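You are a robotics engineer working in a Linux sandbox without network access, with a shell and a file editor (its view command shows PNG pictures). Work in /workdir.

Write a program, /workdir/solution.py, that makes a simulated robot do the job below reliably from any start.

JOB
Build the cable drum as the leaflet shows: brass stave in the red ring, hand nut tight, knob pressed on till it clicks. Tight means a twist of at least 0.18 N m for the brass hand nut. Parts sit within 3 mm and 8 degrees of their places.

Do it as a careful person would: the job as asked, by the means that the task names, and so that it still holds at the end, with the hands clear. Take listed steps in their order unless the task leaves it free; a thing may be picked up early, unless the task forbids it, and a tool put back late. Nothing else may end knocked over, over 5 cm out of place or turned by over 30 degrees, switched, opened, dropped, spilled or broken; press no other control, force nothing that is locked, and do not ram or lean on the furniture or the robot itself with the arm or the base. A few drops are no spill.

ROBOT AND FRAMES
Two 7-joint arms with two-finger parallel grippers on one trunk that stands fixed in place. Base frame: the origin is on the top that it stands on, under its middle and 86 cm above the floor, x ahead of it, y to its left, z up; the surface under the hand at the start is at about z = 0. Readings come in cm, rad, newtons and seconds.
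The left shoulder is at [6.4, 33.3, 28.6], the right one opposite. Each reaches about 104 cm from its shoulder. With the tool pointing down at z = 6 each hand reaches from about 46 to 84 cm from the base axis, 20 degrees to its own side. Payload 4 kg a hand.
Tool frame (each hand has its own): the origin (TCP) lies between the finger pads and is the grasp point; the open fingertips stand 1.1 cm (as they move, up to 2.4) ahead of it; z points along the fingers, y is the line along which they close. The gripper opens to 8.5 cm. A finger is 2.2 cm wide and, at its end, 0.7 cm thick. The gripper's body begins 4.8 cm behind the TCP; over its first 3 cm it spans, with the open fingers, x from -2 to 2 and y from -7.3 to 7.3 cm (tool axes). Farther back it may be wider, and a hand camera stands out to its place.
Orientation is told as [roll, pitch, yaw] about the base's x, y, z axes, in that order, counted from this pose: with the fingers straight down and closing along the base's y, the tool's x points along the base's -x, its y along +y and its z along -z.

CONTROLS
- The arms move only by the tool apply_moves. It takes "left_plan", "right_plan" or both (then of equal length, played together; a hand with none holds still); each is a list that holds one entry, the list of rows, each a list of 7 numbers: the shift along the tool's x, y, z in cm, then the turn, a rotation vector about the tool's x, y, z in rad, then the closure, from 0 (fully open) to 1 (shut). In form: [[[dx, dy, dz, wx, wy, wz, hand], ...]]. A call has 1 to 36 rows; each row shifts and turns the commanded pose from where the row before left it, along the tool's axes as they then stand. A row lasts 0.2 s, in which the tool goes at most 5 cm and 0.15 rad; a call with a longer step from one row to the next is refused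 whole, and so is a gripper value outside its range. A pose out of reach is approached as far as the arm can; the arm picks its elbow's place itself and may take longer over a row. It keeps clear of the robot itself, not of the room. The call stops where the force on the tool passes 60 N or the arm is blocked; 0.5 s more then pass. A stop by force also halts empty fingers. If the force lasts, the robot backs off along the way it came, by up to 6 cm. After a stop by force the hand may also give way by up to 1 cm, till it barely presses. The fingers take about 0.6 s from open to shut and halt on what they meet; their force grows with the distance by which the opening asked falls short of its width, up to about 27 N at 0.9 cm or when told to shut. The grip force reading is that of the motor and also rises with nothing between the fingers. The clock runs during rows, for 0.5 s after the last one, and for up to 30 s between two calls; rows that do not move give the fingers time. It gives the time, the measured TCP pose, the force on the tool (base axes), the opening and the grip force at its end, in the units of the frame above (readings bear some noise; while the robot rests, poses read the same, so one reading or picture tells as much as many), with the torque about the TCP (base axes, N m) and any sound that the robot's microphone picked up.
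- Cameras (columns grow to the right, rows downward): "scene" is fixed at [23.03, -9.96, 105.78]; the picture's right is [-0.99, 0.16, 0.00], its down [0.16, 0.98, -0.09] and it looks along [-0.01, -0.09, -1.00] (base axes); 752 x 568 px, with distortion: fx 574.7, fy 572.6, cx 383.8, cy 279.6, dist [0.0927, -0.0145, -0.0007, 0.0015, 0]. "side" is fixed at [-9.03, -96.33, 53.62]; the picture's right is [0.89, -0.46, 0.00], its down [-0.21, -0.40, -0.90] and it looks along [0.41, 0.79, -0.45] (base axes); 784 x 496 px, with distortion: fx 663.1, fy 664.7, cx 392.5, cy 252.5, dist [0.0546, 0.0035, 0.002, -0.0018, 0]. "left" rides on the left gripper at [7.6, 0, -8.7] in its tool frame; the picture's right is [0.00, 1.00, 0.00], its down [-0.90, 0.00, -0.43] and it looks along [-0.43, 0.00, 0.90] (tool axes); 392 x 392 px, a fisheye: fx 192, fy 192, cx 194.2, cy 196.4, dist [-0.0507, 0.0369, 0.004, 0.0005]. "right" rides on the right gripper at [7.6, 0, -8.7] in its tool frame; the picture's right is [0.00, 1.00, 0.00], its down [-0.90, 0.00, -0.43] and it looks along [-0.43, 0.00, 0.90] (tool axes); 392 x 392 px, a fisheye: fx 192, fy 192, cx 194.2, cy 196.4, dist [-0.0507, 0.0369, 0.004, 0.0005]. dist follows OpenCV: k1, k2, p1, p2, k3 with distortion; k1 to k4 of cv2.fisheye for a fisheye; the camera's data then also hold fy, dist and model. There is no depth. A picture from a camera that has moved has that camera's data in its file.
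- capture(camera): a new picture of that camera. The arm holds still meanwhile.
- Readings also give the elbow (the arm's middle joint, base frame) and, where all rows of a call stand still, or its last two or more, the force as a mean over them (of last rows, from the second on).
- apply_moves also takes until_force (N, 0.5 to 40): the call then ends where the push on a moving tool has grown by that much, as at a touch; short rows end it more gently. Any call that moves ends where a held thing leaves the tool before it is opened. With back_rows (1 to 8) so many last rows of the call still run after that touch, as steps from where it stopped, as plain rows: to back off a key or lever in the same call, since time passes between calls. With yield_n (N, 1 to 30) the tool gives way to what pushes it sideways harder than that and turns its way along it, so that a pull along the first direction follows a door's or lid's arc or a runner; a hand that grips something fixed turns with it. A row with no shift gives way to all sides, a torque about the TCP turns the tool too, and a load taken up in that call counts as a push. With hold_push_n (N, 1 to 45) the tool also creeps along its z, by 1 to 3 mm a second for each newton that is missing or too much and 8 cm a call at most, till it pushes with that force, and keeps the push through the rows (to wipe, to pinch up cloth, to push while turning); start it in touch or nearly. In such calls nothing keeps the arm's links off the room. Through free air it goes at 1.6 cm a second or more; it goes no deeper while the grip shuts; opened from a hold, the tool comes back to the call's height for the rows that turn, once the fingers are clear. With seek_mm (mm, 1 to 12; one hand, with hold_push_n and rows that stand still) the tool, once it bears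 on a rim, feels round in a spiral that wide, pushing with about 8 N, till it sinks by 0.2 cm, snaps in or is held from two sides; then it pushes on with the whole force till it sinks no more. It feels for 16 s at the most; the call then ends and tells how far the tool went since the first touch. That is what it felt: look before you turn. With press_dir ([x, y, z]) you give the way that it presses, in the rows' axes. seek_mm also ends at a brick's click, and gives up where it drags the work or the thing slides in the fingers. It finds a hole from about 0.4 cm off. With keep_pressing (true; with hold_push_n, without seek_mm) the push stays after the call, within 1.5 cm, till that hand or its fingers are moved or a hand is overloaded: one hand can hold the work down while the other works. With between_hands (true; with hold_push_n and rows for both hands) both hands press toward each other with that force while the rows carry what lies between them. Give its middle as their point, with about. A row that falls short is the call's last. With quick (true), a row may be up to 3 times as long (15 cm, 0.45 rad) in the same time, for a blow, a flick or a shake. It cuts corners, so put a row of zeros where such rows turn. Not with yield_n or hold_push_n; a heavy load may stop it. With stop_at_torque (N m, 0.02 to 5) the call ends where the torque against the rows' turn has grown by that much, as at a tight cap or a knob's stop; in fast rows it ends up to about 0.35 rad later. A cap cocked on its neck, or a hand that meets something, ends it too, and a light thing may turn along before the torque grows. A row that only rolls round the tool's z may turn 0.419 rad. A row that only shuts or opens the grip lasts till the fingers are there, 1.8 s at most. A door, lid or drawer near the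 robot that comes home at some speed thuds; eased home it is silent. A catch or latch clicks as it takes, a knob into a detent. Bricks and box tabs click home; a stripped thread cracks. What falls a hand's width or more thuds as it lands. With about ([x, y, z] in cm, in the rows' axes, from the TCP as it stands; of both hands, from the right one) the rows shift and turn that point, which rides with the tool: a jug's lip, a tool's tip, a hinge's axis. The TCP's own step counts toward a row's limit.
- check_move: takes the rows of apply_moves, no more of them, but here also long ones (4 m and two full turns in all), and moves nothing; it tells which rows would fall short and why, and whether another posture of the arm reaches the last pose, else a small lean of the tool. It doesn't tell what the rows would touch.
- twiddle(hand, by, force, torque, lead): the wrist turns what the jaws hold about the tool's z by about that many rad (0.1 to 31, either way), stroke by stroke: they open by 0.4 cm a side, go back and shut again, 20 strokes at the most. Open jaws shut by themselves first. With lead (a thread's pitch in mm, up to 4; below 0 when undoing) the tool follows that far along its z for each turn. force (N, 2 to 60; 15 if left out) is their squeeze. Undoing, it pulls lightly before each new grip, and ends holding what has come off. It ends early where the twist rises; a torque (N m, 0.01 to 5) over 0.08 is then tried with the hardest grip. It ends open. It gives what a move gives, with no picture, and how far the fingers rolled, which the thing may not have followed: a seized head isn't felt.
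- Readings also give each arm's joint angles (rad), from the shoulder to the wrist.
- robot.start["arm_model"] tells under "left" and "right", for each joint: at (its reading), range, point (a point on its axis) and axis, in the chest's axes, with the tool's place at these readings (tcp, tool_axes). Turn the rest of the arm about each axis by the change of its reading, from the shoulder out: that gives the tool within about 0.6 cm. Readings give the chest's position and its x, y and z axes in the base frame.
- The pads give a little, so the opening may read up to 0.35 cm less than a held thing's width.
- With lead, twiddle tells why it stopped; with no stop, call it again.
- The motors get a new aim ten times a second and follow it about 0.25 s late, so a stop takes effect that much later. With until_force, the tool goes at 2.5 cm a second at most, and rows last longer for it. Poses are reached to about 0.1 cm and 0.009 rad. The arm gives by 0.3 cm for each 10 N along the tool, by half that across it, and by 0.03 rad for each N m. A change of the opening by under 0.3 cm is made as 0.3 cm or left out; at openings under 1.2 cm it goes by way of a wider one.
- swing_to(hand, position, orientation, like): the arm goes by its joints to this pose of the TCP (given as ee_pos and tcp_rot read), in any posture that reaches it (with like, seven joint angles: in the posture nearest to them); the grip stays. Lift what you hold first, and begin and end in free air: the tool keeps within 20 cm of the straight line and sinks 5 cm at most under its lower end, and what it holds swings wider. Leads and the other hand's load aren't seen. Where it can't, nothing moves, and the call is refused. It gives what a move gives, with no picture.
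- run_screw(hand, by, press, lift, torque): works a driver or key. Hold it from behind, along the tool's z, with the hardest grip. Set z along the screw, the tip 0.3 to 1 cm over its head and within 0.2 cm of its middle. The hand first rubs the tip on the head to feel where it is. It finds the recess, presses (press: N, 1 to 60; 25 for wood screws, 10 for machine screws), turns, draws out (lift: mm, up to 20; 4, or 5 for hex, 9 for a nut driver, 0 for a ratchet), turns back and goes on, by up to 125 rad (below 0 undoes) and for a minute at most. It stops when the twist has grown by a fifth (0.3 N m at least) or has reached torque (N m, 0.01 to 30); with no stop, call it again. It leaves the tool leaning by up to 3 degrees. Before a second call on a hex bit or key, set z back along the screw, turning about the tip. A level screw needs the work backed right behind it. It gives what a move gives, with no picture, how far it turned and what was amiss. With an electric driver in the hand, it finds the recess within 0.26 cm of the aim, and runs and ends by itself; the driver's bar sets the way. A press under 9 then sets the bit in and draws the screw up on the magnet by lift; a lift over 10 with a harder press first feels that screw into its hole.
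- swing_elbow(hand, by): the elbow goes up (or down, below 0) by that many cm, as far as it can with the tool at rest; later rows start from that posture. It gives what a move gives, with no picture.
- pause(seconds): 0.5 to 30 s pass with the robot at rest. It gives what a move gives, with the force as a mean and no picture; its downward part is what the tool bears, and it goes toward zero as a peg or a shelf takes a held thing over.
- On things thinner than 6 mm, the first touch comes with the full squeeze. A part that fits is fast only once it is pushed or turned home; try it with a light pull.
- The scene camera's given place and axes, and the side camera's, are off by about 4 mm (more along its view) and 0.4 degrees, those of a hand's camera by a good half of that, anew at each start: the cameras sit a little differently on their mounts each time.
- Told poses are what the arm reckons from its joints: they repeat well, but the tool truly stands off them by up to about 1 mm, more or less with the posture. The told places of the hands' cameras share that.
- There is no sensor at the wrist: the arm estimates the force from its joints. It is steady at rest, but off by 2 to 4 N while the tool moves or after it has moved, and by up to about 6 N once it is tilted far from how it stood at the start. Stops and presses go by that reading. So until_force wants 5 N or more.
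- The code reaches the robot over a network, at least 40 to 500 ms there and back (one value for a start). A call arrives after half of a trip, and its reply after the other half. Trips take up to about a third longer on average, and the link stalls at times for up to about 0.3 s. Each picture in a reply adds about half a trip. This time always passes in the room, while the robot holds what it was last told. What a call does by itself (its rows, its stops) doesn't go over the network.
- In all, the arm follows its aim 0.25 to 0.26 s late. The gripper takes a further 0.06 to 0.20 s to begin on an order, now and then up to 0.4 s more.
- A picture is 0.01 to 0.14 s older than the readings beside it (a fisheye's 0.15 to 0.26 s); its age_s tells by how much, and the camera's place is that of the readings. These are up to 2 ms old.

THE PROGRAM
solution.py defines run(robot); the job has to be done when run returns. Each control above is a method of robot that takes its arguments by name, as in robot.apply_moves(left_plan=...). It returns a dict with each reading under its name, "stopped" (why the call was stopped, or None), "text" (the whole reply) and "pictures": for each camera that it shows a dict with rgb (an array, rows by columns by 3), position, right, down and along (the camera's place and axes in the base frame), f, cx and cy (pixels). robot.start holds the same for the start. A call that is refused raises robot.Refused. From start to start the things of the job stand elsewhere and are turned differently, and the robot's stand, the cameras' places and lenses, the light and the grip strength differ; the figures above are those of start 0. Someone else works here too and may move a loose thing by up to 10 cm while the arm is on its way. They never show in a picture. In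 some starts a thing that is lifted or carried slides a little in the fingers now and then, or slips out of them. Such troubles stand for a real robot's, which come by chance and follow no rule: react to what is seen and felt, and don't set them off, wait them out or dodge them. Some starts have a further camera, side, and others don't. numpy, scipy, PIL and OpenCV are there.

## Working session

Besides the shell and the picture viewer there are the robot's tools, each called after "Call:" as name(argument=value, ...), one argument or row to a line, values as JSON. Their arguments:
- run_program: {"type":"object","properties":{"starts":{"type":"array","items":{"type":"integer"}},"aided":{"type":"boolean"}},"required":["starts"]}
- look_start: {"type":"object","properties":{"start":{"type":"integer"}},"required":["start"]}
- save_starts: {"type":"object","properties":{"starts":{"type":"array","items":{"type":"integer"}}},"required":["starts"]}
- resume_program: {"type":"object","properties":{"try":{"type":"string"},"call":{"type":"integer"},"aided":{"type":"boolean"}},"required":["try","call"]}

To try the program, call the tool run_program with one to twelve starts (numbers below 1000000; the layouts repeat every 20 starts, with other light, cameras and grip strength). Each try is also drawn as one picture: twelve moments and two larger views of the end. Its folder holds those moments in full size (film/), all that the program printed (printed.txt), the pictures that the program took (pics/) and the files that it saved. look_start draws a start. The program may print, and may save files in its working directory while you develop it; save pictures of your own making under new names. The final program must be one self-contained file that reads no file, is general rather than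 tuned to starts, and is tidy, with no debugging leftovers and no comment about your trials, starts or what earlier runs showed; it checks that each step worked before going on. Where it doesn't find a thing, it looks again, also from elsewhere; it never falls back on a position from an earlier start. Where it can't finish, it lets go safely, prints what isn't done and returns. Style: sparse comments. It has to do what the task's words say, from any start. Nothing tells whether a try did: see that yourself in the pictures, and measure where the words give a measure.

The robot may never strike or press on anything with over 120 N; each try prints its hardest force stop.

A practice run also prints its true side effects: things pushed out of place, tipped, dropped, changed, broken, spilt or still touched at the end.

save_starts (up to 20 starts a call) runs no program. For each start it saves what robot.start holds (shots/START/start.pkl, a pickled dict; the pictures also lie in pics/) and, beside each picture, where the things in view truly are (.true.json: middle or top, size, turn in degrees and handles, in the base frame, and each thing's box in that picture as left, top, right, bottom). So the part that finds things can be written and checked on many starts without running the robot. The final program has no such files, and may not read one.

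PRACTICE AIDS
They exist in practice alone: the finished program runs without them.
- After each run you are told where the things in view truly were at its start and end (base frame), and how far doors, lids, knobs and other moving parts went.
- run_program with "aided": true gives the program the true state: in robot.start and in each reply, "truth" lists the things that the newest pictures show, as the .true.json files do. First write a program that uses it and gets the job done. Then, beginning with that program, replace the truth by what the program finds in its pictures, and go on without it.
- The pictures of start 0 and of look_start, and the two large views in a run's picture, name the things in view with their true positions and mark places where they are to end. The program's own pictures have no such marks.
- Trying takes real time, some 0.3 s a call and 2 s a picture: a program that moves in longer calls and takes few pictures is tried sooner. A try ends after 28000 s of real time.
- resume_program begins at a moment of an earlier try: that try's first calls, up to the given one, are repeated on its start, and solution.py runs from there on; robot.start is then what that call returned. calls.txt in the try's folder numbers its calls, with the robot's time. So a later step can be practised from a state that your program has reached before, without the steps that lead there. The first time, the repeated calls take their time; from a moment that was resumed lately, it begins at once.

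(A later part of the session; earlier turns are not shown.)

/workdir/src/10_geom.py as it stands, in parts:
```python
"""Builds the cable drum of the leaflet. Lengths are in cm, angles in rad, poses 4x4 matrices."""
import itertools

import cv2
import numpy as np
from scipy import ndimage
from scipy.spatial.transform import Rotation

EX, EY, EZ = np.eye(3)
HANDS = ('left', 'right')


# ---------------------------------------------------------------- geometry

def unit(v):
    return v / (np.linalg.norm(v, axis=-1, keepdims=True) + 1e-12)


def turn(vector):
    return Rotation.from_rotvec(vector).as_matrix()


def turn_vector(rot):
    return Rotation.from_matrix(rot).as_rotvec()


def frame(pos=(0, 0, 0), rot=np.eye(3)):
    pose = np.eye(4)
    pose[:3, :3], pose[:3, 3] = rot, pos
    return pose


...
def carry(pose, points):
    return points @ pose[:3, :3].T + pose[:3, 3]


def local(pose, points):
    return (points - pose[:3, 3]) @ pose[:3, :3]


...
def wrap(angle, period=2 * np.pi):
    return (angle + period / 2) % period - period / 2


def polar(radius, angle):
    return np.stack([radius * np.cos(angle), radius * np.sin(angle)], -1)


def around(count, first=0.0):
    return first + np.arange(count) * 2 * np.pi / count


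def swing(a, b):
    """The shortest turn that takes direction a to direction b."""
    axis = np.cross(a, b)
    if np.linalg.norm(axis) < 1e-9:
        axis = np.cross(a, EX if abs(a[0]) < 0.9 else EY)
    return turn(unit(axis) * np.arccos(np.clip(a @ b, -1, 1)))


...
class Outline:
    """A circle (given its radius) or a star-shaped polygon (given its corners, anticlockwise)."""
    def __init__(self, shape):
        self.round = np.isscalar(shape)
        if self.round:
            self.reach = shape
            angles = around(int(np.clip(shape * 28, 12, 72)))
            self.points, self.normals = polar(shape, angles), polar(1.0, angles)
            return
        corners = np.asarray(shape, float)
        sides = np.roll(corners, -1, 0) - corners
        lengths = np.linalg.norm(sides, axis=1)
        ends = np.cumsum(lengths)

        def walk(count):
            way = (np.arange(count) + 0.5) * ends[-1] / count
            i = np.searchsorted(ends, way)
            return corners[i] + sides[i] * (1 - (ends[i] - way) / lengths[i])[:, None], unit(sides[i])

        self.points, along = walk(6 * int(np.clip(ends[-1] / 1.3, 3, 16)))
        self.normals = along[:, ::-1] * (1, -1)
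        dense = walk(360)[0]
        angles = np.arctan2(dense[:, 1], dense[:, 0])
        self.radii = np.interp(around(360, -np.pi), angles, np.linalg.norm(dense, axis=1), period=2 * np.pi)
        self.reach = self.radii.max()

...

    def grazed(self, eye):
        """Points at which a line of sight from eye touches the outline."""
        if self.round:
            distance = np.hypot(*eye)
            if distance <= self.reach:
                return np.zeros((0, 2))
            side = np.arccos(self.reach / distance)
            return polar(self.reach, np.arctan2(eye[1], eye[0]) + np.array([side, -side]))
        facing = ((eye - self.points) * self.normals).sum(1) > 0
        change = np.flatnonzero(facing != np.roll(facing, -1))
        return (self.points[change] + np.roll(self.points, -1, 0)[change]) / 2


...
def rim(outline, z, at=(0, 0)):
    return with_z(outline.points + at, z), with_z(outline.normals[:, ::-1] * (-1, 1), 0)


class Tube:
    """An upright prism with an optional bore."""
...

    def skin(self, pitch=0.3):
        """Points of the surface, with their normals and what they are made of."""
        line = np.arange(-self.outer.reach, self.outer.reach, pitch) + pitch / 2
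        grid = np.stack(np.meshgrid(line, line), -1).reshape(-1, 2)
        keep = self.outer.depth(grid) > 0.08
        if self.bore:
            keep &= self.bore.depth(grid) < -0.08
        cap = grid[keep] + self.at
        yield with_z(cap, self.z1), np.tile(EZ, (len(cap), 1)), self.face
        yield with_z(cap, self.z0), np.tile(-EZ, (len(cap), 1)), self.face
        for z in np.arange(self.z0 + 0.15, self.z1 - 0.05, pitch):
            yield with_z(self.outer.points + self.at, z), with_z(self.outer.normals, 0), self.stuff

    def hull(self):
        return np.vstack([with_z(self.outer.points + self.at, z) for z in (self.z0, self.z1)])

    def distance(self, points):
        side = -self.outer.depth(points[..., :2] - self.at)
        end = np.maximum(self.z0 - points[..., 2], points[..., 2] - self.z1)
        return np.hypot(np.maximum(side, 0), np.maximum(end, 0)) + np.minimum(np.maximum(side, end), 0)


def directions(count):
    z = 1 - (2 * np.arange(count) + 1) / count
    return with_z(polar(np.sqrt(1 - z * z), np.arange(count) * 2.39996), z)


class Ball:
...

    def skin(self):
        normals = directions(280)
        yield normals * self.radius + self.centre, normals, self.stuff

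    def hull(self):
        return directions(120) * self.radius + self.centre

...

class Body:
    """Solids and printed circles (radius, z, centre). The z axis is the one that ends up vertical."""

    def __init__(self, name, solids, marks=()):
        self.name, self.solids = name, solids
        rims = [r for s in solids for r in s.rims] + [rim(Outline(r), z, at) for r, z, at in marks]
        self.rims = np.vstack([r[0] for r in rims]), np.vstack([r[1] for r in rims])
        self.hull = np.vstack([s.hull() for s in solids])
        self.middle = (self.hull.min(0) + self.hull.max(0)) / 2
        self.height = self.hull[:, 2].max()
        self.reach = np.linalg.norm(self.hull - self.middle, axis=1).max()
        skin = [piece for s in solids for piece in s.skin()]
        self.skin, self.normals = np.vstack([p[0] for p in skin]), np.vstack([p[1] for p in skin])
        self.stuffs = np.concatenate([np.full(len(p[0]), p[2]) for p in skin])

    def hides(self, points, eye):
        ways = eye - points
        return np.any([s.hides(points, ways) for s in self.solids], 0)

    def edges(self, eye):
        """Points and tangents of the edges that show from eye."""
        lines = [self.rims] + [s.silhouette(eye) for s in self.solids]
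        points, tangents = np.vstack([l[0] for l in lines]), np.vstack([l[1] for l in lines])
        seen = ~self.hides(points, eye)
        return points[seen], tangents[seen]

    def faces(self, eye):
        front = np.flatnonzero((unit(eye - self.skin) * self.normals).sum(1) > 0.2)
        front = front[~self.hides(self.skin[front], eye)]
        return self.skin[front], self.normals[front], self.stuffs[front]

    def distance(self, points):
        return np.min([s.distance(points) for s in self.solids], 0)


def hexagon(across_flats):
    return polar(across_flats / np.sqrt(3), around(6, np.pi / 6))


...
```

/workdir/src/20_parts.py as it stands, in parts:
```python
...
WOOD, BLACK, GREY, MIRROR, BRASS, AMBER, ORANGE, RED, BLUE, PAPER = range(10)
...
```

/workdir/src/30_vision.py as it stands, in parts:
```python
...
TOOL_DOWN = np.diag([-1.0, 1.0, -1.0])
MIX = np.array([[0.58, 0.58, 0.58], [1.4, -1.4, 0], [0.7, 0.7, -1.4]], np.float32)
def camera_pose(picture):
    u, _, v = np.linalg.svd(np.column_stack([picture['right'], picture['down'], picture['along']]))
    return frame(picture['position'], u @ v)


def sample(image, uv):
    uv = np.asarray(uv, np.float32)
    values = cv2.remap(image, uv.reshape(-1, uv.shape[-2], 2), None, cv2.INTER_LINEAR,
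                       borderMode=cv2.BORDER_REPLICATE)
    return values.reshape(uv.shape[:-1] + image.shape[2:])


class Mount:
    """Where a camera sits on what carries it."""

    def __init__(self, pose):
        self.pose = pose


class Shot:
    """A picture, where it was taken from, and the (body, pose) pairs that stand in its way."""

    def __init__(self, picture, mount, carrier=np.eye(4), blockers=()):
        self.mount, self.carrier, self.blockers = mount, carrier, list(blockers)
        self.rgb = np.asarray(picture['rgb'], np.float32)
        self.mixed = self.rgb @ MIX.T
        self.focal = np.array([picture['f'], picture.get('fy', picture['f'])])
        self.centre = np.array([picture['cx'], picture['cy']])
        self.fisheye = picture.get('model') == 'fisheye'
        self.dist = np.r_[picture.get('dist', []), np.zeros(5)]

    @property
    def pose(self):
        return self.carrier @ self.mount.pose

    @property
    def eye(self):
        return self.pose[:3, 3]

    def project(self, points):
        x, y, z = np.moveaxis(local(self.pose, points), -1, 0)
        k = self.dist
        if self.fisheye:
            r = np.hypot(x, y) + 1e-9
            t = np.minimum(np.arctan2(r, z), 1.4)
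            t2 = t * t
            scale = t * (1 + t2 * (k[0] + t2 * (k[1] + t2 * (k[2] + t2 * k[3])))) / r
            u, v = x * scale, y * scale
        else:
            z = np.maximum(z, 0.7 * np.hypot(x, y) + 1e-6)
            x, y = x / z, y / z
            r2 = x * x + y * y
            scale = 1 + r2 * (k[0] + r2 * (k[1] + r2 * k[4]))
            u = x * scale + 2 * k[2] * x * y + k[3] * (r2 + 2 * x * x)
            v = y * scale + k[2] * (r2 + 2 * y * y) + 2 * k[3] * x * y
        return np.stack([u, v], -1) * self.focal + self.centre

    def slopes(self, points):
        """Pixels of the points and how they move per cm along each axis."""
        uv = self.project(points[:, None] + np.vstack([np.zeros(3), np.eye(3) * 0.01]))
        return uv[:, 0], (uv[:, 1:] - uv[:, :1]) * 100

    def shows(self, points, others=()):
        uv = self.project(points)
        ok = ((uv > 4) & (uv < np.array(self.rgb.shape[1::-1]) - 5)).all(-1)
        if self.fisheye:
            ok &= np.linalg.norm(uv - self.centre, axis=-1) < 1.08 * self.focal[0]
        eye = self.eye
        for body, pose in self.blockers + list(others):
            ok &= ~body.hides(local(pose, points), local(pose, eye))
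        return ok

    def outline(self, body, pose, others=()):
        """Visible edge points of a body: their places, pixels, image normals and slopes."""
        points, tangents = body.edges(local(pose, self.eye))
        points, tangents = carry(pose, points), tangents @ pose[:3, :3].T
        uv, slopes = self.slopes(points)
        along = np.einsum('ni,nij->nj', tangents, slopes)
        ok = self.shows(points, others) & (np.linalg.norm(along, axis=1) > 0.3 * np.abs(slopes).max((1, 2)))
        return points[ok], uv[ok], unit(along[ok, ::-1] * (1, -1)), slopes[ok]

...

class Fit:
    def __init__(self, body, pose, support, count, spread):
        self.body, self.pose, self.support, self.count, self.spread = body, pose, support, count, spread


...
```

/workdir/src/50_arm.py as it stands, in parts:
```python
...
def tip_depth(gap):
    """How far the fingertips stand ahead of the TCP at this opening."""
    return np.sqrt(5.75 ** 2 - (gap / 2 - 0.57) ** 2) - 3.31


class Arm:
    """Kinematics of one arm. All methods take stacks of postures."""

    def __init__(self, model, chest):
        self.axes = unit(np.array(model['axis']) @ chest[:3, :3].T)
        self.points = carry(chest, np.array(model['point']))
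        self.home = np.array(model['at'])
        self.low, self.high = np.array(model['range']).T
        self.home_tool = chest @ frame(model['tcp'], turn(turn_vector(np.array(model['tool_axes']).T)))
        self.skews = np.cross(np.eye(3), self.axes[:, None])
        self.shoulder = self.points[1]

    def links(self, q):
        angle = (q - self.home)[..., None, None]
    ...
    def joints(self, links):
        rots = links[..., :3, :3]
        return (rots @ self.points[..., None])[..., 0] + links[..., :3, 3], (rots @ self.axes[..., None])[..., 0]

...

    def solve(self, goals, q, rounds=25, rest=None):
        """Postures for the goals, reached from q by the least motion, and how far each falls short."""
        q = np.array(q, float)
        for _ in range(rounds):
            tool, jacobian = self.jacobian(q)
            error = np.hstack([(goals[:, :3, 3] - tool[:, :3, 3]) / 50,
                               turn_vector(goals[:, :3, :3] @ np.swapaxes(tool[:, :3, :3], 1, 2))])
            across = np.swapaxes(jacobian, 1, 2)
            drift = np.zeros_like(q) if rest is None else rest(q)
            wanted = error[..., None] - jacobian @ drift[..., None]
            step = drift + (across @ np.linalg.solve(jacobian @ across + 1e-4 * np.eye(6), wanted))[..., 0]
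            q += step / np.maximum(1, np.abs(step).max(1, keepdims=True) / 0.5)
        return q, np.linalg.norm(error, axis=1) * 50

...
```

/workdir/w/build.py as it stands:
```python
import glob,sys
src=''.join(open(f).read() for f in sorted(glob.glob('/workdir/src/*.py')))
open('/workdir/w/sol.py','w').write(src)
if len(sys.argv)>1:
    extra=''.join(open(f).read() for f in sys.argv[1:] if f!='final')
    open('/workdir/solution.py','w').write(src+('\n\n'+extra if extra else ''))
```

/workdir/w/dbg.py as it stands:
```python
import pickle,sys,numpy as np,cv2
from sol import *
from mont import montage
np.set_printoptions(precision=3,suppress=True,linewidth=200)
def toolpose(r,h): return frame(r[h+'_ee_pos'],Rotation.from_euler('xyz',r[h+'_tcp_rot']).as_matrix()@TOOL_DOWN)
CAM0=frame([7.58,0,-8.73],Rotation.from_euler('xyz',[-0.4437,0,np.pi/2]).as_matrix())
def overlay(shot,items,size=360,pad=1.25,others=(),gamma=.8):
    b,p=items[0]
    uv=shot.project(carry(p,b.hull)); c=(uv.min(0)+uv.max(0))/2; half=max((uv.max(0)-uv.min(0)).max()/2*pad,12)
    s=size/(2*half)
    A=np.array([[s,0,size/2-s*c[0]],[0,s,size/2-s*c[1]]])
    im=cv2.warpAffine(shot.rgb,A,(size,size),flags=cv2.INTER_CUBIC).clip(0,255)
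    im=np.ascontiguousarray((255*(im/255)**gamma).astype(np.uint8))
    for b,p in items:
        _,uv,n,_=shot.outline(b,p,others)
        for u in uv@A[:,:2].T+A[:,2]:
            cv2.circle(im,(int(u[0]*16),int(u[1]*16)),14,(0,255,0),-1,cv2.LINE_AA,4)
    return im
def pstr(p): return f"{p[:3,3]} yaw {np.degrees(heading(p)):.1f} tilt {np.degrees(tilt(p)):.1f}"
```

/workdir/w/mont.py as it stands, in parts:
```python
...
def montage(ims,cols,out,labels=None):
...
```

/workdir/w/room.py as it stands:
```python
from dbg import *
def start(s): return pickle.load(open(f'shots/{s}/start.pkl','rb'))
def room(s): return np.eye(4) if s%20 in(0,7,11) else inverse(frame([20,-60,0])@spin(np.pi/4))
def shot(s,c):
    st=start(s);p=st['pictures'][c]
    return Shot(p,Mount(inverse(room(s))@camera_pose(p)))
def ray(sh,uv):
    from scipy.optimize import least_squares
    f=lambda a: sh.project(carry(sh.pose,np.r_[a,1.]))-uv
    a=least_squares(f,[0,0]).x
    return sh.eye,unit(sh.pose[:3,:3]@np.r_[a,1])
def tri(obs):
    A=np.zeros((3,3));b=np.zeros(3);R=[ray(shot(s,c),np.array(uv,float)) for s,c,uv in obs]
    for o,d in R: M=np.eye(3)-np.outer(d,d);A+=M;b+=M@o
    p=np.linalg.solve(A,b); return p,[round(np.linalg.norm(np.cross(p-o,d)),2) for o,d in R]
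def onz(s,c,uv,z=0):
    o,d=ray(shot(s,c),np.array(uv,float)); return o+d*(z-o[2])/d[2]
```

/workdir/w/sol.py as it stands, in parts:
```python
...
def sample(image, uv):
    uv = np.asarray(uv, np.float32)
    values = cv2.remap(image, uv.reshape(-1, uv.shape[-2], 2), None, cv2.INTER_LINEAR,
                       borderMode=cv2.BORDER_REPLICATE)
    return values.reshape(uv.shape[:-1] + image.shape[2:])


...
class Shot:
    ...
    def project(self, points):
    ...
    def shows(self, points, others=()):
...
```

View /workdir/w/m.png

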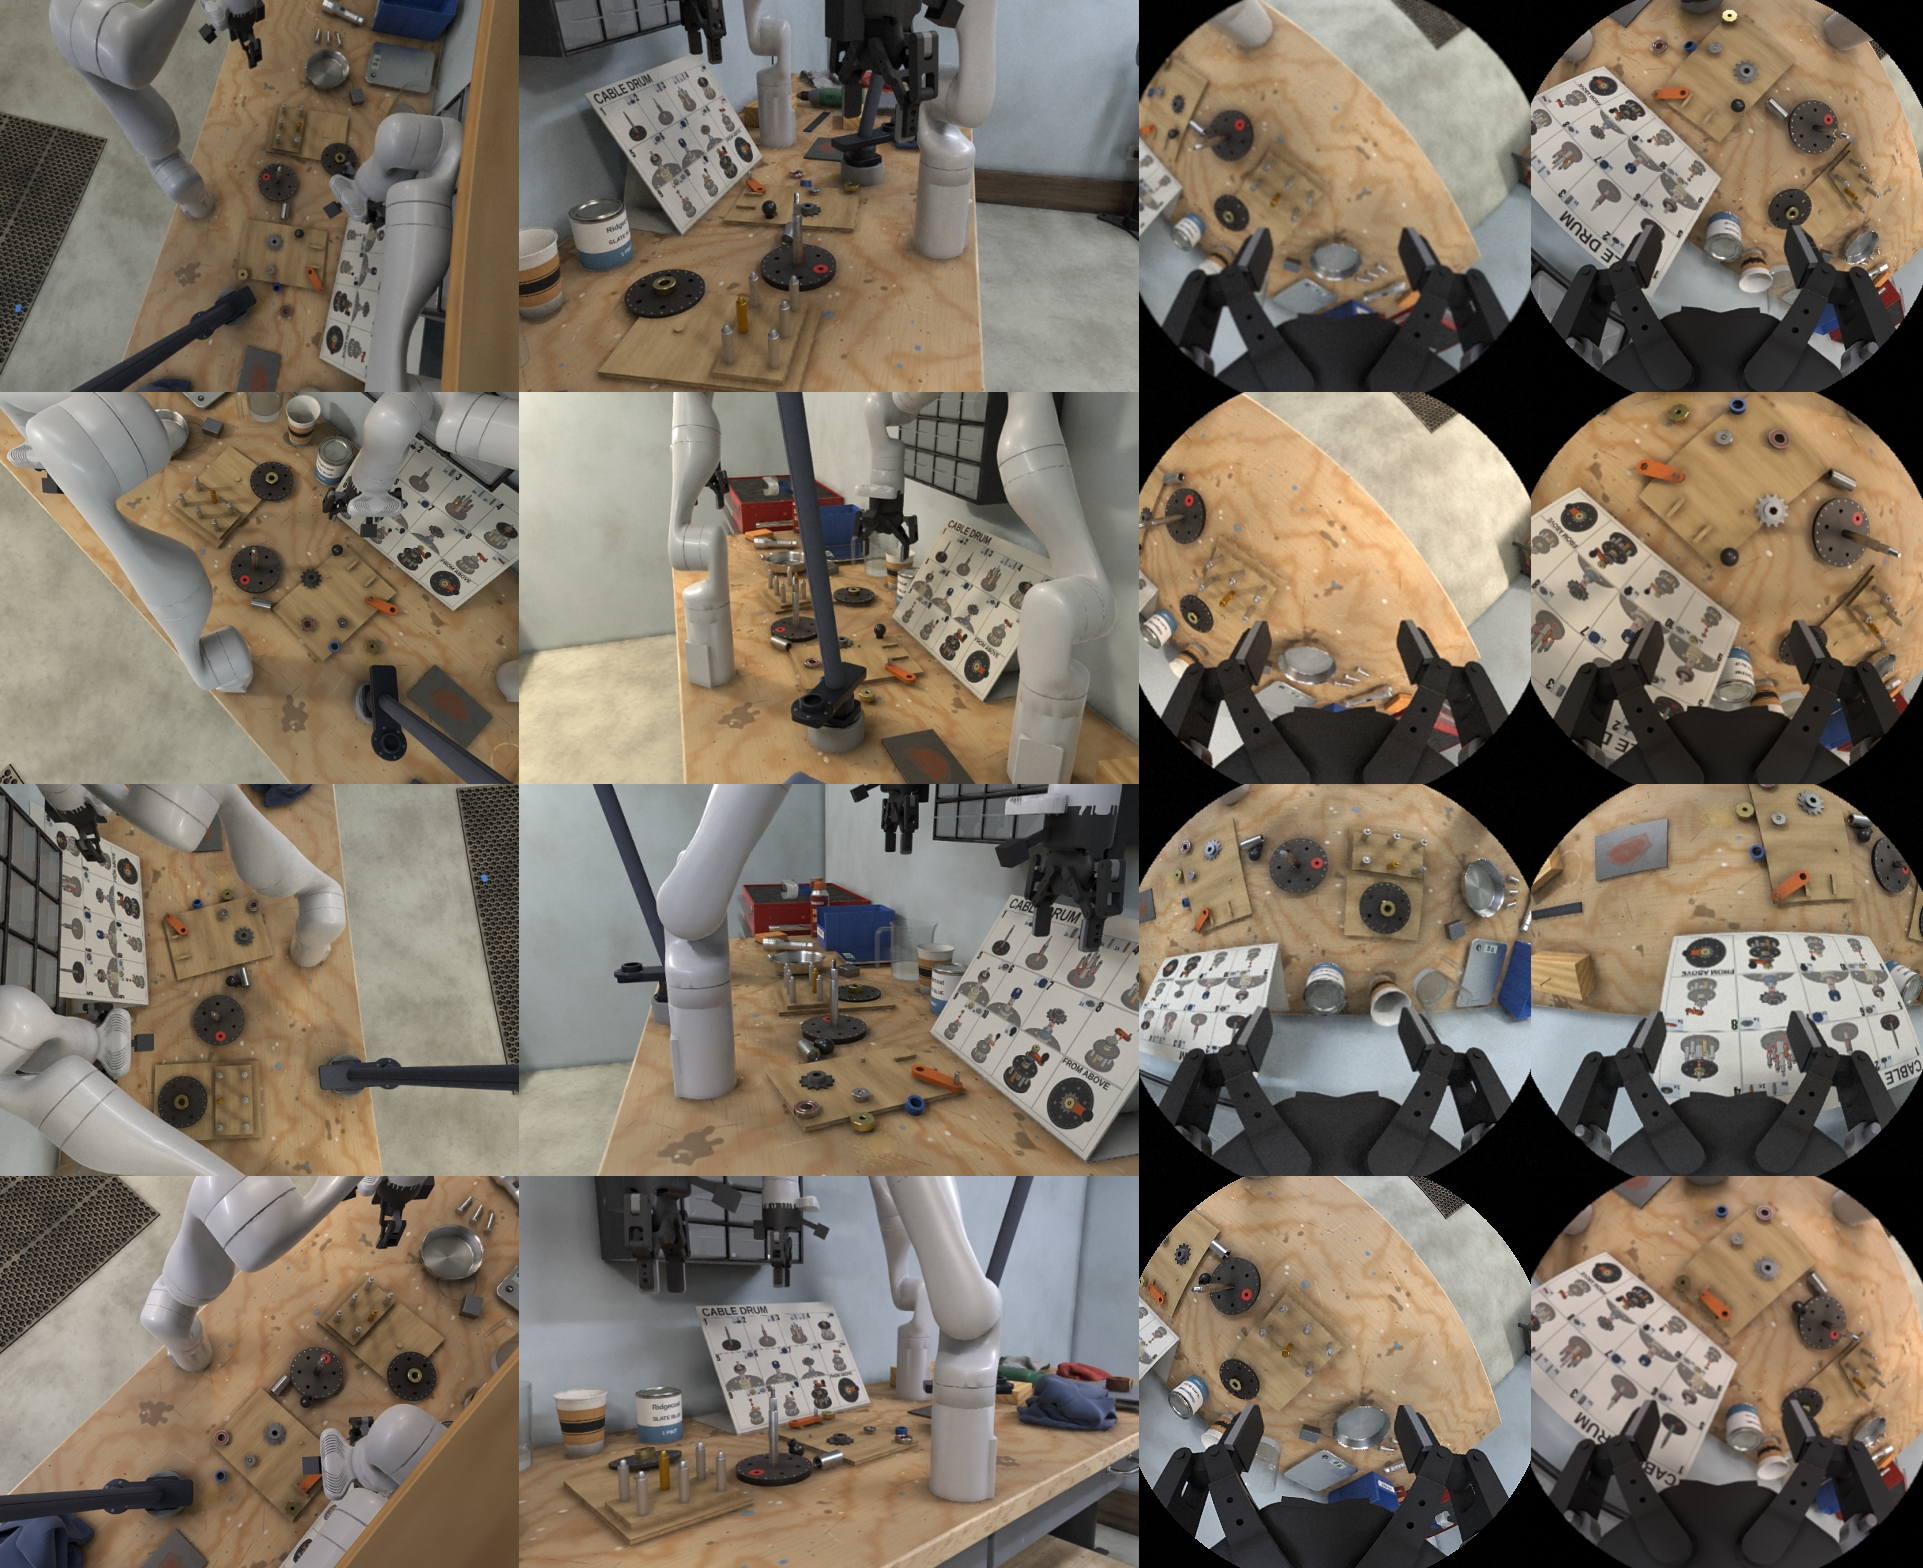

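```bash
cd /workdir; cat > w/c2.py <<'E'
from room import *
def wood(rgb):
    L=np.log(rgb[::3,::3].reshape(-1,3)+4)
    a,b=L[:,0]-L[:,1],L[:,1]-L[:,2]
    m=(a>0.1)&(b>0.15)&(a<.6)&(b<.9)&(L[:,1]>3.9)
    return np.median(L[m],0),m.mean()
for s in range(20):
    out=[]
    for c in ('scene','side','left','right'):
        sh=shot(s,c); w,f=wood(sh.rgb)
        P=np.array([[49+14*t,y,27*t] for t in np.linspace(.15,.6,12) for y in np.linspace(-52,-24,20)])
        ok=sh.shows(P); txt=''
        if ok.sum()>100:
            L=np.log(sample(sh.rgb,sh.project(P[ok])[None])[0]+4); L=L[L[:,1]>np.percentile(L[:,1],60)]; p=np.median(L,0)-w
            txt=f"p {p[1]:.2f} {p[0]-p[1]:.2f} {p[1]-p[2]:.2f}"
        out.append(f"{np.exp(w[1]):3.0f} {w[0]-w[1]:.2f} {w[1]-w[2]:.2f} {txt:20s}")
    print(s,' | '.join(out))
E
python3 w/c2.py
```

```text
0 116 0.20 0.24 p 0.44 -0.17 -0.24   | 136 0.21 0.27 p 0.46 -0.17 -0.24   | 113 0.14 0.24 p 0.50 -0.17 -0.24   | 121 0.17 0.25 p 0.39 -0.16 -0.24  
1  98 0.19 0.34 p 0.38 -0.19 -0.30   | 116 0.20 0.29 p 0.34 -0.18 -0.25   | 141 0.17 0.28                      | 138 0.19 0.29 p 0.33 -0.16 -0.25  
2 116 0.20 0.33 p 0.37 -0.18 -0.26   | 129 0.24 0.37 p 0.37 -0.18 -0.24   | 164 0.22 0.35                      | 140 0.22 0.37 p 0.31 -0.14 -0.25  
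3 135 0.20 0.29 p 0.34 -0.17 -0.27   | 126 0.14 0.27 p 0.36 -0.17 -0.25   | 132 0.13 0.26                      | 144 0.14 0.25 p 0.40 -0.16 -0.24  
4 118 0.23 0.34 p 0.38 -0.18 -0.25   | 124 0.20 0.32 p 0.31 -0.17 -0.23   | 153 0.18 0.32                      | 127 0.22 0.33 p 0.32 -0.15 -0.24  
5 135 0.18 0.30 p 0.32 -0.16 -0.24   | 131 0.20 0.33 p 0.33 -0.16 -0.25   | 161 0.20 0.30                      | 142 0.30 0.37 p 0.39 -0.15 -0.23  
6 111 0.25 0.34 p 0.41 -0.18 -0.25   | 126 0.20 0.33 p 0.28 -0.17 -0.25   | 153 0.20 0.32                      | 132 0.19 0.32 p 0.36 -0.16 -0.25  
7 120 0.20 0.31 p 0.42 -0.17 -0.24   | 122 0.20 0.29 p 0.41 -0.18 -0.25   | 138 0.15 0.25 p 0.49 -0.16 -0.25   | 144 0.15 0.28 p 0.39 -0.15 -0.25  
8 132 0.20 0.28 p 0.40 -0.18 -0.26   | 144 0.18 0.30 p 0.37 -0.16 -0.27   | 167 0.21 0.29                      | 158 0.21 0.31 p 0.37 -0.16 -0.25  
9 117 0.19 0.31 p 0.42 -0.18 -0.25   | 138 0.18 0.31 p 0.36 -0.17 -0.25   | 161 0.20 0.29                      | 142 0.19 0.31 p 0.37 -0.15 -0.24  
10 114 0.23 0.32 p 0.34 -0.18 -0.26   | 125 0.18 0.30 p 0.34 -0.17 -0.25   | 168 0.16 0.29                      | 150 0.15 0.28 p 0.31 -0.15 -0.25  
11 106 0.16 0.22 p 0.50 -0.19 -0.25   | 119 0.16 0.23 p 0.36 -0.17 -0.24   | 128 0.18 0.24 p 0.51 -0.17 -0.23   | 116 0.13 0.21 p 0.41 -0.16 -0.25  
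12 140 0.18 0.26 p 0.33 -0.17 -0.26   | 144 0.15 0.29 p 0.32 -0.16 -0.26   | 169 0.19 0.28                      | 154 0.13 0.24 p 0.34 -0.15 -0.23  
13 111 0.23 0.29 p 0.34 -0.20 -0.30   | 127 0.21 0.28 p 0.38 -0.19 -0.26   | 150 0.17 0.25                      | 139 0.22 0.28 p 0.36 -0.16 -0.24  
14  92 0.25 0.35 p 0.46 -0.21 -0.30   |  99 0.24 0.32 p 0.32 -0.19 -0.26   | 137 0.24 0.35                      | 116 0.22 0.33 p 0.36 -0.17 -0.25  
15  91 0.25 0.34 p 0.36 -0.19 -0.26   | 113 0.24 0.33 p 0.42 -0.18 -0.26   | 147 0.20 0.33                      | 120 0.22 0.31 p 0.43 -0.16 -0.25  
16 119 0.18 0.23 p 0.31 -0.18 -0.27   | 134 0.13 0.23 p 0.45 -0.19 -0.25   | 142 0.16 0.24                      | 116 0.18 0.28 p 0.39 -0.16 -0.25  
17 125 0.22 0.34 p 0.34 -0.18 -0.25   | 132 0.20 0.33 p 0.30 -0.17 -0.25   | 134 0.23 0.35                      | 132 0.17 0.34 p 0.34 -0.16 -0.26  
18 127 0.20 0.32 p 0.26 -0.16 -0.26   | 147 0.18 0.33 p 0.34 -0.16 -0.26   | 171 0.13 0.32                      | 149 0.30 0.38 p 0.35 -0.15 -0.23  
19 112 0.19 0.30 p 0.29 -0.18 -0.26   | 121 0.19 0.30 p 0.28 -0.17 -0.25   | 140 0.15 0.28                      | 131 0.16 0.31 p 0.30 -0.16 -0.26  
```

```bash
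cd /workdir; python3 - <<'E'
import re
s=open('src/10_geom.py').read()
s=s.replace("import itertools\n\nimport cv2","import itertools\nfrom functools import cached_property, lru_cache\n\nimport cv2")
s=s.replace("from scipy import ndimage\n","from scipy import ndimage\nfrom scipy.sparse.csgraph import dijkstra\n")
s=s.replace("HANDS = ('left', 'right')\n","HANDS = ('left', 'right')\n\n\nclass Trouble(Exception):\n    \"\"\"A step did not work.\"\"\"\n")
old=s[s.index("        dense = walk(360)[0]"):s.index("    def grazed")]
new='''        bearings = np.arctan2(corners[:, 1], corners[:, 0])
        facing = ((around(720, -np.pi)[:, None] - bearings) % (2 * np.pi)).argmin(1)
        outward = unit(sides[:, ::-1] * (1, -1))
        self.lines = np.column_stack([outward, (outward * corners).sum(1)])[facing]
        self.reach = np.linalg.norm(corners, axis=1).max()

    def depth(self, xy):
        x, y = xy[..., 0], xy[..., 1]
        inside = self.reach - np.hypot(x, y)
        if self.round:
            return inside
        line = self.lines[np.rint(np.arctan2(y, x) * 360 / np.pi + 360).astype(int) % 720]
        return np.minimum(line[..., 2] - line[..., 0] * x - line[..., 1] * y, inside)

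'''
s=s.replace(old,new)
old=s[s.index("class Body:"):s.index("    def hides(self, points, eye)")]
new='''class Body:
    """Solids and printed outlines (shape, z, centre). A part's z axis is the one that ends up vertical."""

    def __init__(self, name, solids, marks=()):
        self.name, self.solids = name, solids
        rims = [r for s in solids for r in s.rims] + [rim(Outline(r), z, at) for r, z, at in marks]
        self.rims = np.vstack([r[0] for r in rims]), np.vstack([r[1] for r in rims])
        self.hull = np.vstack([s.hull() for s in solids])
        self.middle = (self.hull.min(0) + self.hull.max(0)) / 2
        self.height = self.hull[:, 2].max()
        self.reach = np.linalg.norm(self.hull - self.middle, axis=1).max()

    @cached_property
    def skin(self):
        """Points of the outer surface, their normals and what they are made of."""
        pieces = [piece for s in self.solids for piece in s.skin(max(0.25, self.reach / 14))]
        points, normals = np.vstack([p[0] for p in pieces]), np.vstack([p[1] for p in pieces])
        stuffs = np.concatenate([np.full(len(p[0]), p[2]) for p in pieces])
        outer = self.distance(points + normals * 0.05) > 0
        return points[outer], normals[outer], stuffs[outer]

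'''
s=s.replace(old,new)
old=s[s.index("    def faces(self, eye)"):s.index("    def distance(self, points):\n        return np.min([s.distance")]
new='''    def faces(self, eye):
        """The skin that shows from eye, with how squarely it faces it."""
        points, normals, stuffs = self.skin
        facing = (unit(eye - points) * normals).sum(1)
        front = np.flatnonzero(facing > 0.2)
        front = front[~self.hides(points[front], eye)]
        return points[front], facing[front], stuffs[front]

'''
s=s.replace(old,new)
s=s.replace('''    def skin(self, pitch=0.3):
        """Points of the surface, with their normals and what they are made of."""
''','''    def skin(self, pitch):
''')
s=s.replace('''    def skin(self):
        normals = directions(280)''','''    def skin(self, pitch):
        normals = directions(int(12 * (self.radius / pitch) ** 2))''')
old=s[s.index("def hexagon"):]
new='''class Thing:
    """A body where it stands. The arms keep margin farther away from it than from other things."""

    def __init__(self, body, pose, margin=0.0):
        self.body, self.pose, self.margin = body, pose, margin

    @property
    def middle(self):
        return carry(self.pose, self.body.middle)

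    def distance(self, points):
        return self.body.distance(local(self.pose, points))

    def hides(self, points, eye):
        ways = unit(points - eye)
        near = np.linalg.norm(np.cross(ways, self.middle - eye), axis=1) < self.body.reach
        if near.any():
            near[near] = self.body.hides(local(self.pose, points[near]), local(self.pose, eye))
        return near


def clearance(things, centres, radii, limit=3.0):
    """The least gap between each set of balls and the bench or the things, up to limit."""
    points, radii = centres.reshape(-1, 3), np.broadcast_to(radii, centres.shape[:-1]).ravel()
    gaps = np.minimum(points[:, 2] - radii, limit)
    if len(points):
        low, high = points.min(0) - radii.max() - limit, points.max(0) + radii.max() + limit
        squares = (points * points).sum(1)
    for thing in things if len(points) else ():
        middle, reach = thing.middle, thing.body.reach + thing.margin
        if (middle > low - reach).all() and (middle < high + reach).all():
            near = np.flatnonzero(squares - 2 * points @ middle + middle @ middle < (reach + radii + limit) ** 2)
            gaps[near] = np.minimum(gaps[near], thing.distance(points[near]) - radii[near] - thing.margin)
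    return gaps.reshape(centres.shape[:-1]).min(-1)


def hexagon(across_flats):
    return polar(across_flats / np.sqrt(3), around(6, np.pi / 6))


def box(x0, x1, y0, y1, z0, z1, stuff=0):
    w, d = abs(x1 - x0) / 2, abs(y1 - y0) / 2
    return Tube([(w, d), (-w, d), (-w, -d), (w, -d)], z0, z1, stuff, at=((x0 + x1) / 2, (y0 + y1) / 2))


def rod(start, end, radius, margin=0.0):
    body = Body('rod', [Tube(radius, 0, np.linalg.norm(np.subtract(end, start)), 0)])
    return Thing(body, frame(start, swing(EZ, unit(np.subtract(end, start)))), margin)


'''
s=s.replace(old,new)
open('src/10_geom.py','w').write(s)

s=open('src/30_vision.py').read()
old=s[s.index("class Shot:"):s.index("    @property\n    def pose")]
new='''class Shot:
    """A picture and where it was taken from. Groups of balls that stand in its way are blanked out."""

    def __init__(self, picture, mount, carrier=np.eye(4), blockers=()):
        self.mount, self.carrier = mount, carrier
        self.rgb = np.asarray(picture['rgb'], np.uint8)
        self.focal = np.array([picture['f'], picture.get('fy', picture['f'])])
        self.centre = np.array([picture['cx'], picture['cy']])
        self.fisheye = picture.get('model') == 'fisheye'
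        self.dist = np.r_[picture.get('dist', []), np.zeros(5)]
        self.clear = np.zeros(self.rgb.shape[:2], np.uint8)
        self.clear[4:-4, 4:-4] = 1
        if self.fisheye:
            rows, columns = np.indices(self.clear.shape)
            self.clear[np.hypot(columns - self.centre[0], rows - self.centre[1]) > 1.06 * self.focal[0]] = 0
        for balls in blockers:
            points = (balls[:, None, :3] + (balls[:, None, 3:] + 0.08) * directions(24)).reshape(-1, 3)
            points = points[local(self.pose, points)[:, 2] > 0.5]
            if len(points) > 2:
                cv2.fillConvexPoly(self.clear, cv2.convexHull(np.rint(self.project(points)).astype(np.int32)), 0)

    @cached_property
    def tones(self):
        """Log brightness, red over green and green over blue, balanced on the wood of the bench."""
        red, green, blue = np.moveaxis(np.log(cv2.GaussianBlur(self.rgb.astype(np.float32), (0, 0), 0.7) + 4), 2, 0)
        tones = np.dstack([(red + green + blue) / 3, red - green, green - blue])
        wood = tones[((tones > (3.8, 0.08, 0.14)) & (tones < (5.5, 0.6, 0.8))).all(2) & (self.clear > 0)]
        return tones + np.float32(LOOKS[WOOD][0] - (np.median(wood, 0) if len(wood) > 500 else (4.8, 0.2, 0.3)))

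    @cached_property
    def mixed(self):
        return self.rgb.astype(np.float32) @ MIX.T

'''
s=s.replace(old,new)
old=s[s.index("    def shows("):s.index("    def outline")]
new='''    def shows(self, points, others=()):
        ok = sample(self.clear, self.project(points)) > 0
        for thing in others:
            ok &= ~thing.hides(points, self.eye)
        return ok

    def tones_at(self, points):
        return sample(self.tones, self.project(points))

'''
s=s.replace(old,new)
old=s[s.index("def sample("):s.index("class Mount")]
new='''def sample(image, uv):
    flat = np.asarray(uv, np.float32).reshape(-1, 2)
    padded = np.zeros((len(flat) // 256 + 1, 256, 2), np.float32)
    padded.reshape(-1, 2)[:len(flat)] = flat
    values = cv2.remap(image, padded, None, cv2.INTER_LINEAR, borderMode=cv2.BORDER_REPLICATE)
    return values.reshape((-1,) + image.shape[2:])[:len(flat)].reshape(uv.shape[:-1] + image.shape[2:])


def likeness(tones, stuff):
    """From 0 to 1, how much these tones look like the stuff."""
    return np.exp(-0.5 * (((tones - LOOKS[stuff, 0]) / LOOKS[stuff, 1]) ** 2).sum(-1))


'''
s=s.replace(old,new)
old=s[s.index("class Fit:"):s.index("FREE = ")]
new='''class Fit(Thing):
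    """support: the share of its count edge points that the pictures bear out. spread: how loose the pose is."""

    def __init__(self, body, pose, support, count, spread):
        super().__init__(body, pose)
        self.support, self.count, self.spread = support, count, spread


'''
s=s.replace(old,new)
open('src/30_vision.py','w').write(s)

s=open('src/20_parts.py').read()
s=s.replace("HOLES = ","""LOOKS = np.array([  # tones of each stuff and their spread
    [(0.0, 0.17, 0.25), (0.5, 0.06, 0.09)], [(-0.95, 0.0, 0.0), (0.4, 0.12, 0.12)],
    [(-0.2, -0.02, -0.02), (0.45, 0.06, 0.08)], [(0.0, 0.0, 0.0), (0.7, 0.09, 0.13)],
    [(-0.3, 0.1, 0.55), (0.5, 0.06, 0.16)], [(-0.6, 0.33, 1.2), (0.5, 0.15, 0.45)],
    [(-0.3, 0.62, 0.55), (0.4, 0.15, 0.25)], [(-0.4, 0.85, 0.05), (0.5, 0.3, 0.15)],
    [(-0.6, -0.3, -0.4), (0.5, 0.2, 0.2)], [(0.4, 0.0, 0.0), (0.3, 0.05, 0.06)]], np.float32)
HOLES = """,1)
open('src/20_parts.py','w').write(s)
E
cat >> src/50_arm.py <<'E'
E
python3 - <<'E'
s=open('/workdir/src/50_arm.py').read()
old=s[s.index("class Arm:"):s.index("    def __init__")]
new='''def block(x0, x1, y0, y1, z0, z1, radius, pitch):
    """Balls (x, y, z, radius) that fill a box."""
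    lines = [np.linspace(a + 0.75 * radius, b - 0.75 * radius, max(2, int(np.ceil((b - a - 1.5 * radius) / pitch)) + 1))
             for a, b in ((x0, x1), (y0, y1), (z0, z1))]
    return np.array([(*centre, radius) for centre in itertools.product(*lines)])


def strut(start, end, radius, offset):
    return np.array([(x, y, z, radius) for y, z in np.linspace(start, end, 5) for x in (-offset, offset)])


def finger(gap):
    tip, y = tip_depth(gap), gap / 2
    bend = (5.2 + 0.08 * gap, -6.8 - 0.29 * gap)
    return [block(-1.1, 1.1, y, y + 0.7, tip - 0.6, tip, 0.12, 0.7),
            block(-1.1, 1.1, y, y + 1.3, tip - 3.75, tip - 0.65, 0.2, 1.0),
            block(-1.4, 1.4, y, y + 2.7, tip - 5.6, tip - 3.9, 0.6, 1.9),
            strut((1.6, -8.0), (y + 0.8, tip - 4.5), 0.7, 1.3),
            strut((y + 1.9, tip - 5), bend, 0.9, 0.6), strut((3.1, -9.3), bend, 0.9, 0.6)]


PALM = block(-2, 2, -4.2, 4.2, -9.7, -4.8, 0.6, 1.3)
PALM = PALM[(np.abs(PALM[:, 0]) > 1.5) | (PALM[:, 2] > -5.5)]
WRIST = np.vstack([
    np.column_stack([polar(2.85, around(12)), np.full((12, 2), (-10.5, 1.0))]),
    block(-5.7, -3.3, -2, 2, -12.8, -8.1, 1.0, 1.7), block(4, 8.5, -4.7, 4.7, -20.5, -15.5, 2.2, 3.1),
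    [(0, 0, -13.5, 4.0), (0, 0, -17.5, 4.4), (0, 0, -21.5, 4.6), (0, 0, -26, 5.0), (8.3, 0, -10.2, 2.2),
     (5.2, 0, -12, 1.6)]])


@lru_cache(maxsize=None)
def jaw_pieces(gap):
    one = finger(gap)
    return one + [piece * (1, -1, 1, 1) for piece in one] + [PALM]


def hand_balls(gap, load=None):
    """The gripper at this opening and what it holds, in the tool frame."""
    balls = jaw_pieces(round(float(gap), 1)) + [WRIST]
    if load:
        points = carry(load.pose, load.body.hull[::len(load.body.hull) // 60 + 1])
        balls = balls + [np.column_stack([points, np.zeros(len(points))])]
    return np.vstack(balls)


def placed(poses, balls):
    """The centres of the balls at each of the poses."""
    return balls[:, :3] @ np.swapaxes(poses[..., :3, :3], -1, -2) + poses[..., None, :3, 3]


def hand_clearance(things, poses, balls, limit=3.0):
    return clearance(things, placed(poses, balls), balls[:, 3], limit)


class Arm:
    """Kinematics of one arm. Its methods take stacks of postures."""

'''
s=s.replace(old,new)
s=s[:s.index("    def solve(")]+'''    def solve(self, goals, q, rounds=14):
        """Postures for the goals, reached from q by the least motion, and how far each falls short."""
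        q = np.array(q, float)
        for _ in range(rounds):
            tool, jacobian = self.jacobian(q)
            error = np.hstack([(goals[:, :3, 3] - tool[:, :3, 3]) / 50,
                               turn_vector(goals[:, :3, :3] @ np.swapaxes(tool[:, :3, :3], 1, 2))])
            across = np.swapaxes(jacobian, 1, 2)
            step = (across @ np.linalg.solve(jacobian @ across + 1e-4 * np.eye(6), error[..., None]))[..., 0]
            q += step / np.maximum(1, np.abs(step).max(1, keepdims=True) / 0.6)
        return q, np.linalg.norm(error, axis=1) * 50

    def postures(self, goals):
        """For each goal, postures with the elbow up and to either side. Those that miss it are NaN."""
        wrists = carry_each(goals, (0, 0, -31)) - self.shoulder
        bearing = np.arctan2(wrists[:, 1], wrists[:, 0])
        seeds = np.array([(-0.75 * side, 0.55, side, 1.9, -0.3 * side, 0.7, 0) for side in (0, -1, 1)])
        seeds = seeds * self.signs + np.eye(7)[0] * bearing[:, None, None] * self.axes[0, 2]
        goals = np.repeat(goals, seeds.shape[1], 0)
        q = seeds.reshape(-1, 7)
        across = np.swapaxes(self.tool(q)[:, :3, :3], 1, 2) @ goals[:, :3, :3]
        roll = np.arctan2(across[:, 1, 0] - across[:, 0, 1], across[:, 0, 0] + across[:, 1, 1])
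        q[:, 6] += roll * np.sign(self.axes[6] @ self.home_tool[:3, 2])
        q, miss = self.solve(goals, q)
        q = wrap(q)
        q[(miss > 0.02) | (self.room_to_turn(q) < 0.06)] = np.nan
        return q.reshape(seeds.shape)

    def trace(self, q, poses):
        """The postures that the controller passes when it leads the tool from q through the poses."""
        path = [q]
        for pose in poses:
            q, miss = self.solve(pose[None], path[-1][None], 3)
            if miss[0] > 0.1 or np.abs(q[0] - path[-1]).max() > 0.5:
                return None
            path.append(q[0])
        path = np.array(path)
        return path if self.room_to_turn(path[1:]).min() > 0.04 else None

    def limbs(self, q):
        """Centres of balls along the upper arm and forearm."""
        points = self.joints(self.links(q))[0]
        return LIMB_SHARES @ points[..., 1::2, :]

    def clearance(self, things, q, balls, limit=3.0):
        centres = np.concatenate([placed(self.tool(q), balls), self.limbs(q)], -2)
        return clearance(things, centres, np.r_[balls[:, 3], LIMB_RADII], limit)

    def room_to_turn(self, q):
        return np.minimum(q - self.low, self.high - q).min(-1)

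    def strain(self, q):
        """A cost that grows near the joints' limits and near postures in which the tool loses a direction."""
        agility = np.linalg.svd(self.jacobian(q)[1], compute_uv=False)[..., -1]
        return 6 * np.maximum(0.3 - self.room_to_turn(q), 0) + 15 * np.maximum(0.15 - agility, 0)

    def route(self, things, start, goal, balls):
        """Postures between which the joints can swing straight, from start to goal, clear of the things."""
        ends = self.clearance(things, np.array([start, goal]), balls)

        def free(q):
            left = np.abs(q[:, None] - (start, goal)).max(2)
            return self.clearance(things, q, balls) > np.minimum((ends - 0.3 + 4 * left).min(1), 1.8)

        def open_leg(a, b):
            q = np.linspace(a, b, int(np.abs(b - a).max() / 0.025) + 3)
            tcp = self.tool(q)[:, :3, 3]
            bow = np.linalg.norm(tcp - np.linspace(tcp[0], tcp[-1], len(q)), axis=1).max()
            return bow < 15 and tcp[:, 2].min() > min(tcp[0, 2], tcp[-1, 2]) - 3.5 and free(q[::4]).all() and free(q).all()

        if open_leg(start, goal):
            return [goal]
        random = np.random.default_rng(0)
        for spread in (0.0, 0.25, 0.5):
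            shares = np.clip(random.uniform(-0.2, 1.2, (150, 1)), 0, 1)
            vias = start + (goal - start) * shares + random.normal(0, spread, (150, 7))
            lifted = self.tool(vias)
            lifted[:, :3, 3] += random.uniform(0, 1, (150, 1)) * (random.normal(0, 5, (150, 3)) + 20 * EZ)
            vias = self.solve(lifted, vias, 6)[0]
            nodes = np.vstack([start, goal, vias[(self.room_to_turn(vias) > 0.1) & free(vias)]])
            steps = np.abs(nodes[:, None] - nodes)
            costs, checked = steps.max(2) + 0.2 * steps.sum(2) + 0.3, set()
            for _ in range(150):
                before = dijkstra(costs, indices=0, return_predecessors=True)[1]
                if before[1] < 0:
                    break
                path = [1]
                while path[0]:
                    path.insert(0, before[path[0]])
                for leg in zip(path, path[1:]):
                    if leg not in checked and not open_leg(*nodes[list(leg)]):
                        costs[leg] = 0
                        break
                    checked.add(leg)
                else:
                    return list(nodes[path[1:]])
        raise Trouble('no clear way for the arm')


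'''
s=s.replace("        self.shoulder = self.points[1]\n","        self.shoulder = self.points[1]\n        self.signs = np.where(np.arange(7) % 2, 1, -np.sign(self.axes[0, 2]))\n")
s=s.replace('''class Arm:
    """Kinematics''','''LIMB_SHARES = np.array([(1 - s, s, 0) for s in np.linspace(0.4, 1, 5)] + [(0, 1 - s, s) for s in np.linspace(0.2, 1, 5)])
LIMB_RADII = np.array([5.5, 5.5, 5.5, 6, 7, 6, 5.2, 5, 5.3, 6])


class Arm:
    """Kinematics''')
s=s.replace("carry_each(goals, (0, 0, -31))","goals[:, :3, 3] - 31 * goals[:, :3, 2]")
open('/workdir/src/50_arm.py','w').write(s)
E
cat > w/k3.py <<'E'
from room import *
import time
st=start(1); chest=frame(st['chest position'],np.array(st['chest axes']).T)
for h in HANDS:
    A=Arm(st['arm_model'][h],chest)
    for q in ([0,.5,0,1.9,0,.7,0],[.5,.5,0,1.9,0,.7,0],[0,.5,.5,1.9,0,.7,0],[-.75,.55,1,1.9,-.3,.7,0],[-.75,.55,1,1.9,-.6,.7,0]):
        T=A.tool(np.array(q)*A.signs); print(h,T[:3,3]-A.shoulder,T[:3,2],T[:3,0])
    G=np.array([frame([31,29,5],turn(EZ*a)@TOOL_DOWN) for a in around(6)])
    t=time.time();Q=A.postures(G);print(time.time()-t); print(Q[:3]); ok=~np.isnan(Q[...,0]); print(A.strain(Q[ok]), np.linalg.svd(A.jacobian(Q[ok])[1],compute_uv=False)[:,-1])
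print(len(hand_balls(3)))
log,mv=pickle.load(open('runs/004_start0/log.pkl','rb'))
ims=[]
for i in (11,13,15,17,19,12,18,28):
    l=log[i]; T=toolpose(l['r'],'left'); g=l['r']['left_finger_gap']
    A=Arm(start(0)['arm_model']['left'],chest)
    P=[np.column_stack([placed(T,b),b[:,3]]) for b in jaw_pieces(g)]
    if l['cam']=='left': sh=Shot(l['pic'],Mount(CAM0),T,P)
    else:
        L=np.column_stack([A.limbs(np.array(l['r']['left_joint angles'])),LIMB_RADII])
        sh=Shot(l['pic'],Mount(camera_pose(l['pic'])),blockers=P+[np.column_stack([placed(T,WRIST),WRIST[:,3]]),L[:5],L[4:]])
    im=sh.rgb.copy(); im=(255*(im/255)**.6).astype(np.uint8); c,_=cv2.findContours(sh.clear,cv2.RETR_LIST,cv2.CHAIN_APPROX_NONE); cv2.drawContours(im,c,-1,(0,255,0),1)
    ims.append(cv2.resize(im,(500,int(500*im.shape[0]/im.shape[1]))))
montage(ims,4,'w/m.png')
E
python3 w/build.py; python3 w/k3.py
```

```text
left [ 42.761  -0.679 -17.173] [ 0.042 -0.    -0.999] [ 0.999 -0.     0.042]
left [ 37.464 -21.128 -17.173] [ 0.037 -0.02  -0.999] [ 0.877 -0.479  0.042]
left [ 38.408  21.391 -14.795] [-0.014  0.247 -0.969] [0.907 0.411 0.092]
left [ -2.773  45.987 -10.831] [-0.271  0.21  -0.939] [-0.217  0.937  0.273]
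left [  2.76   48.15  -11.325] [-0.093  0.28  -0.956] [-0.429  0.855  0.292]
0.003920555114746094
[[[ 0.149  0.445 -0.005  2.465  0.009  0.231  2.979]
  [-0.333  0.546 -0.647  2.448  0.941  0.397  2.   ]
  [   nan    nan    nan    nan    nan    nan    nan]]

 [[ 0.149  0.445 -0.005  2.465  0.009  0.231  1.932]
  [-0.333  0.546 -0.647  2.448  0.941  0.398  0.953]
  [   nan    nan    nan    nan    nan    nan    nan]]

 [[ 0.149  0.445 -0.005  2.465  0.009  0.231  0.885]
  [-0.334  0.546 -0.647  2.448  0.941  0.398 -0.094]
  [   nan    nan    nan    nan    nan    nan    nan]]]
[1.408 1.745 1.406 1.742 1.406 1.741 1.408 1.744 1.41  1.748 1.41 ] [0.221 0.121 0.221 0.121 0.221 0.121 0.221 0.121 0.221 0.121 0.221]
right [ 42.269   0.479 -17.176] [ 0.042 -0.    -0.999] [0.999 0.    0.042]
right [ 37.11  -20.004 -17.176] [ 0.036 -0.02  -0.999] [ 0.877 -0.479  0.042]
right [ 36.811  22.228 -14.191] [-0.014  0.247 -0.969] [0.907 0.411 0.092]
right [-4.019 44.881 -9.695] [-0.271  0.21  -0.939] [-0.217  0.937  0.273]
right [  1.518  47.03  -10.211] [-0.093  0.28  -0.956] [-0.429  0.855  0.292]
0.00393986701965332
[[[ 1.192  1.105  0.018  0.84  -0.017  1.197  1.964]
  [ 1.464  1.196  0.85   0.862 -0.801  1.341  2.304]
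  [ 0.935  1.234 -0.836  0.819  0.805  1.333  1.615]]

 [[   nan    nan    nan    nan    nan    nan    nan]
  [ 1.464  1.195  0.85   0.863 -0.801  1.341 -2.932]
  [ 0.934  1.234 -0.836  0.819  0.805  1.332  2.662]]

 [[ 1.192  1.105  0.018  0.841 -0.017  1.196 -2.225]
  [ 1.464  1.195  0.85   0.863 -0.801  1.341 -1.885]
  [ 0.934  1.234 -0.836  0.819  0.805  1.332 -2.574]]]
[0.    0.    0.    1.067 0.    0.    0.    0.    0.    0.    0.    0.    0.    0.    0.    0.    0.   ] [0.191 0.192 0.192 0.192 0.192 0.192 0.192 0.192 0.192 0.192 0.192 0.191 0.192 0.192 0.191 0.192 0.192]
288
```

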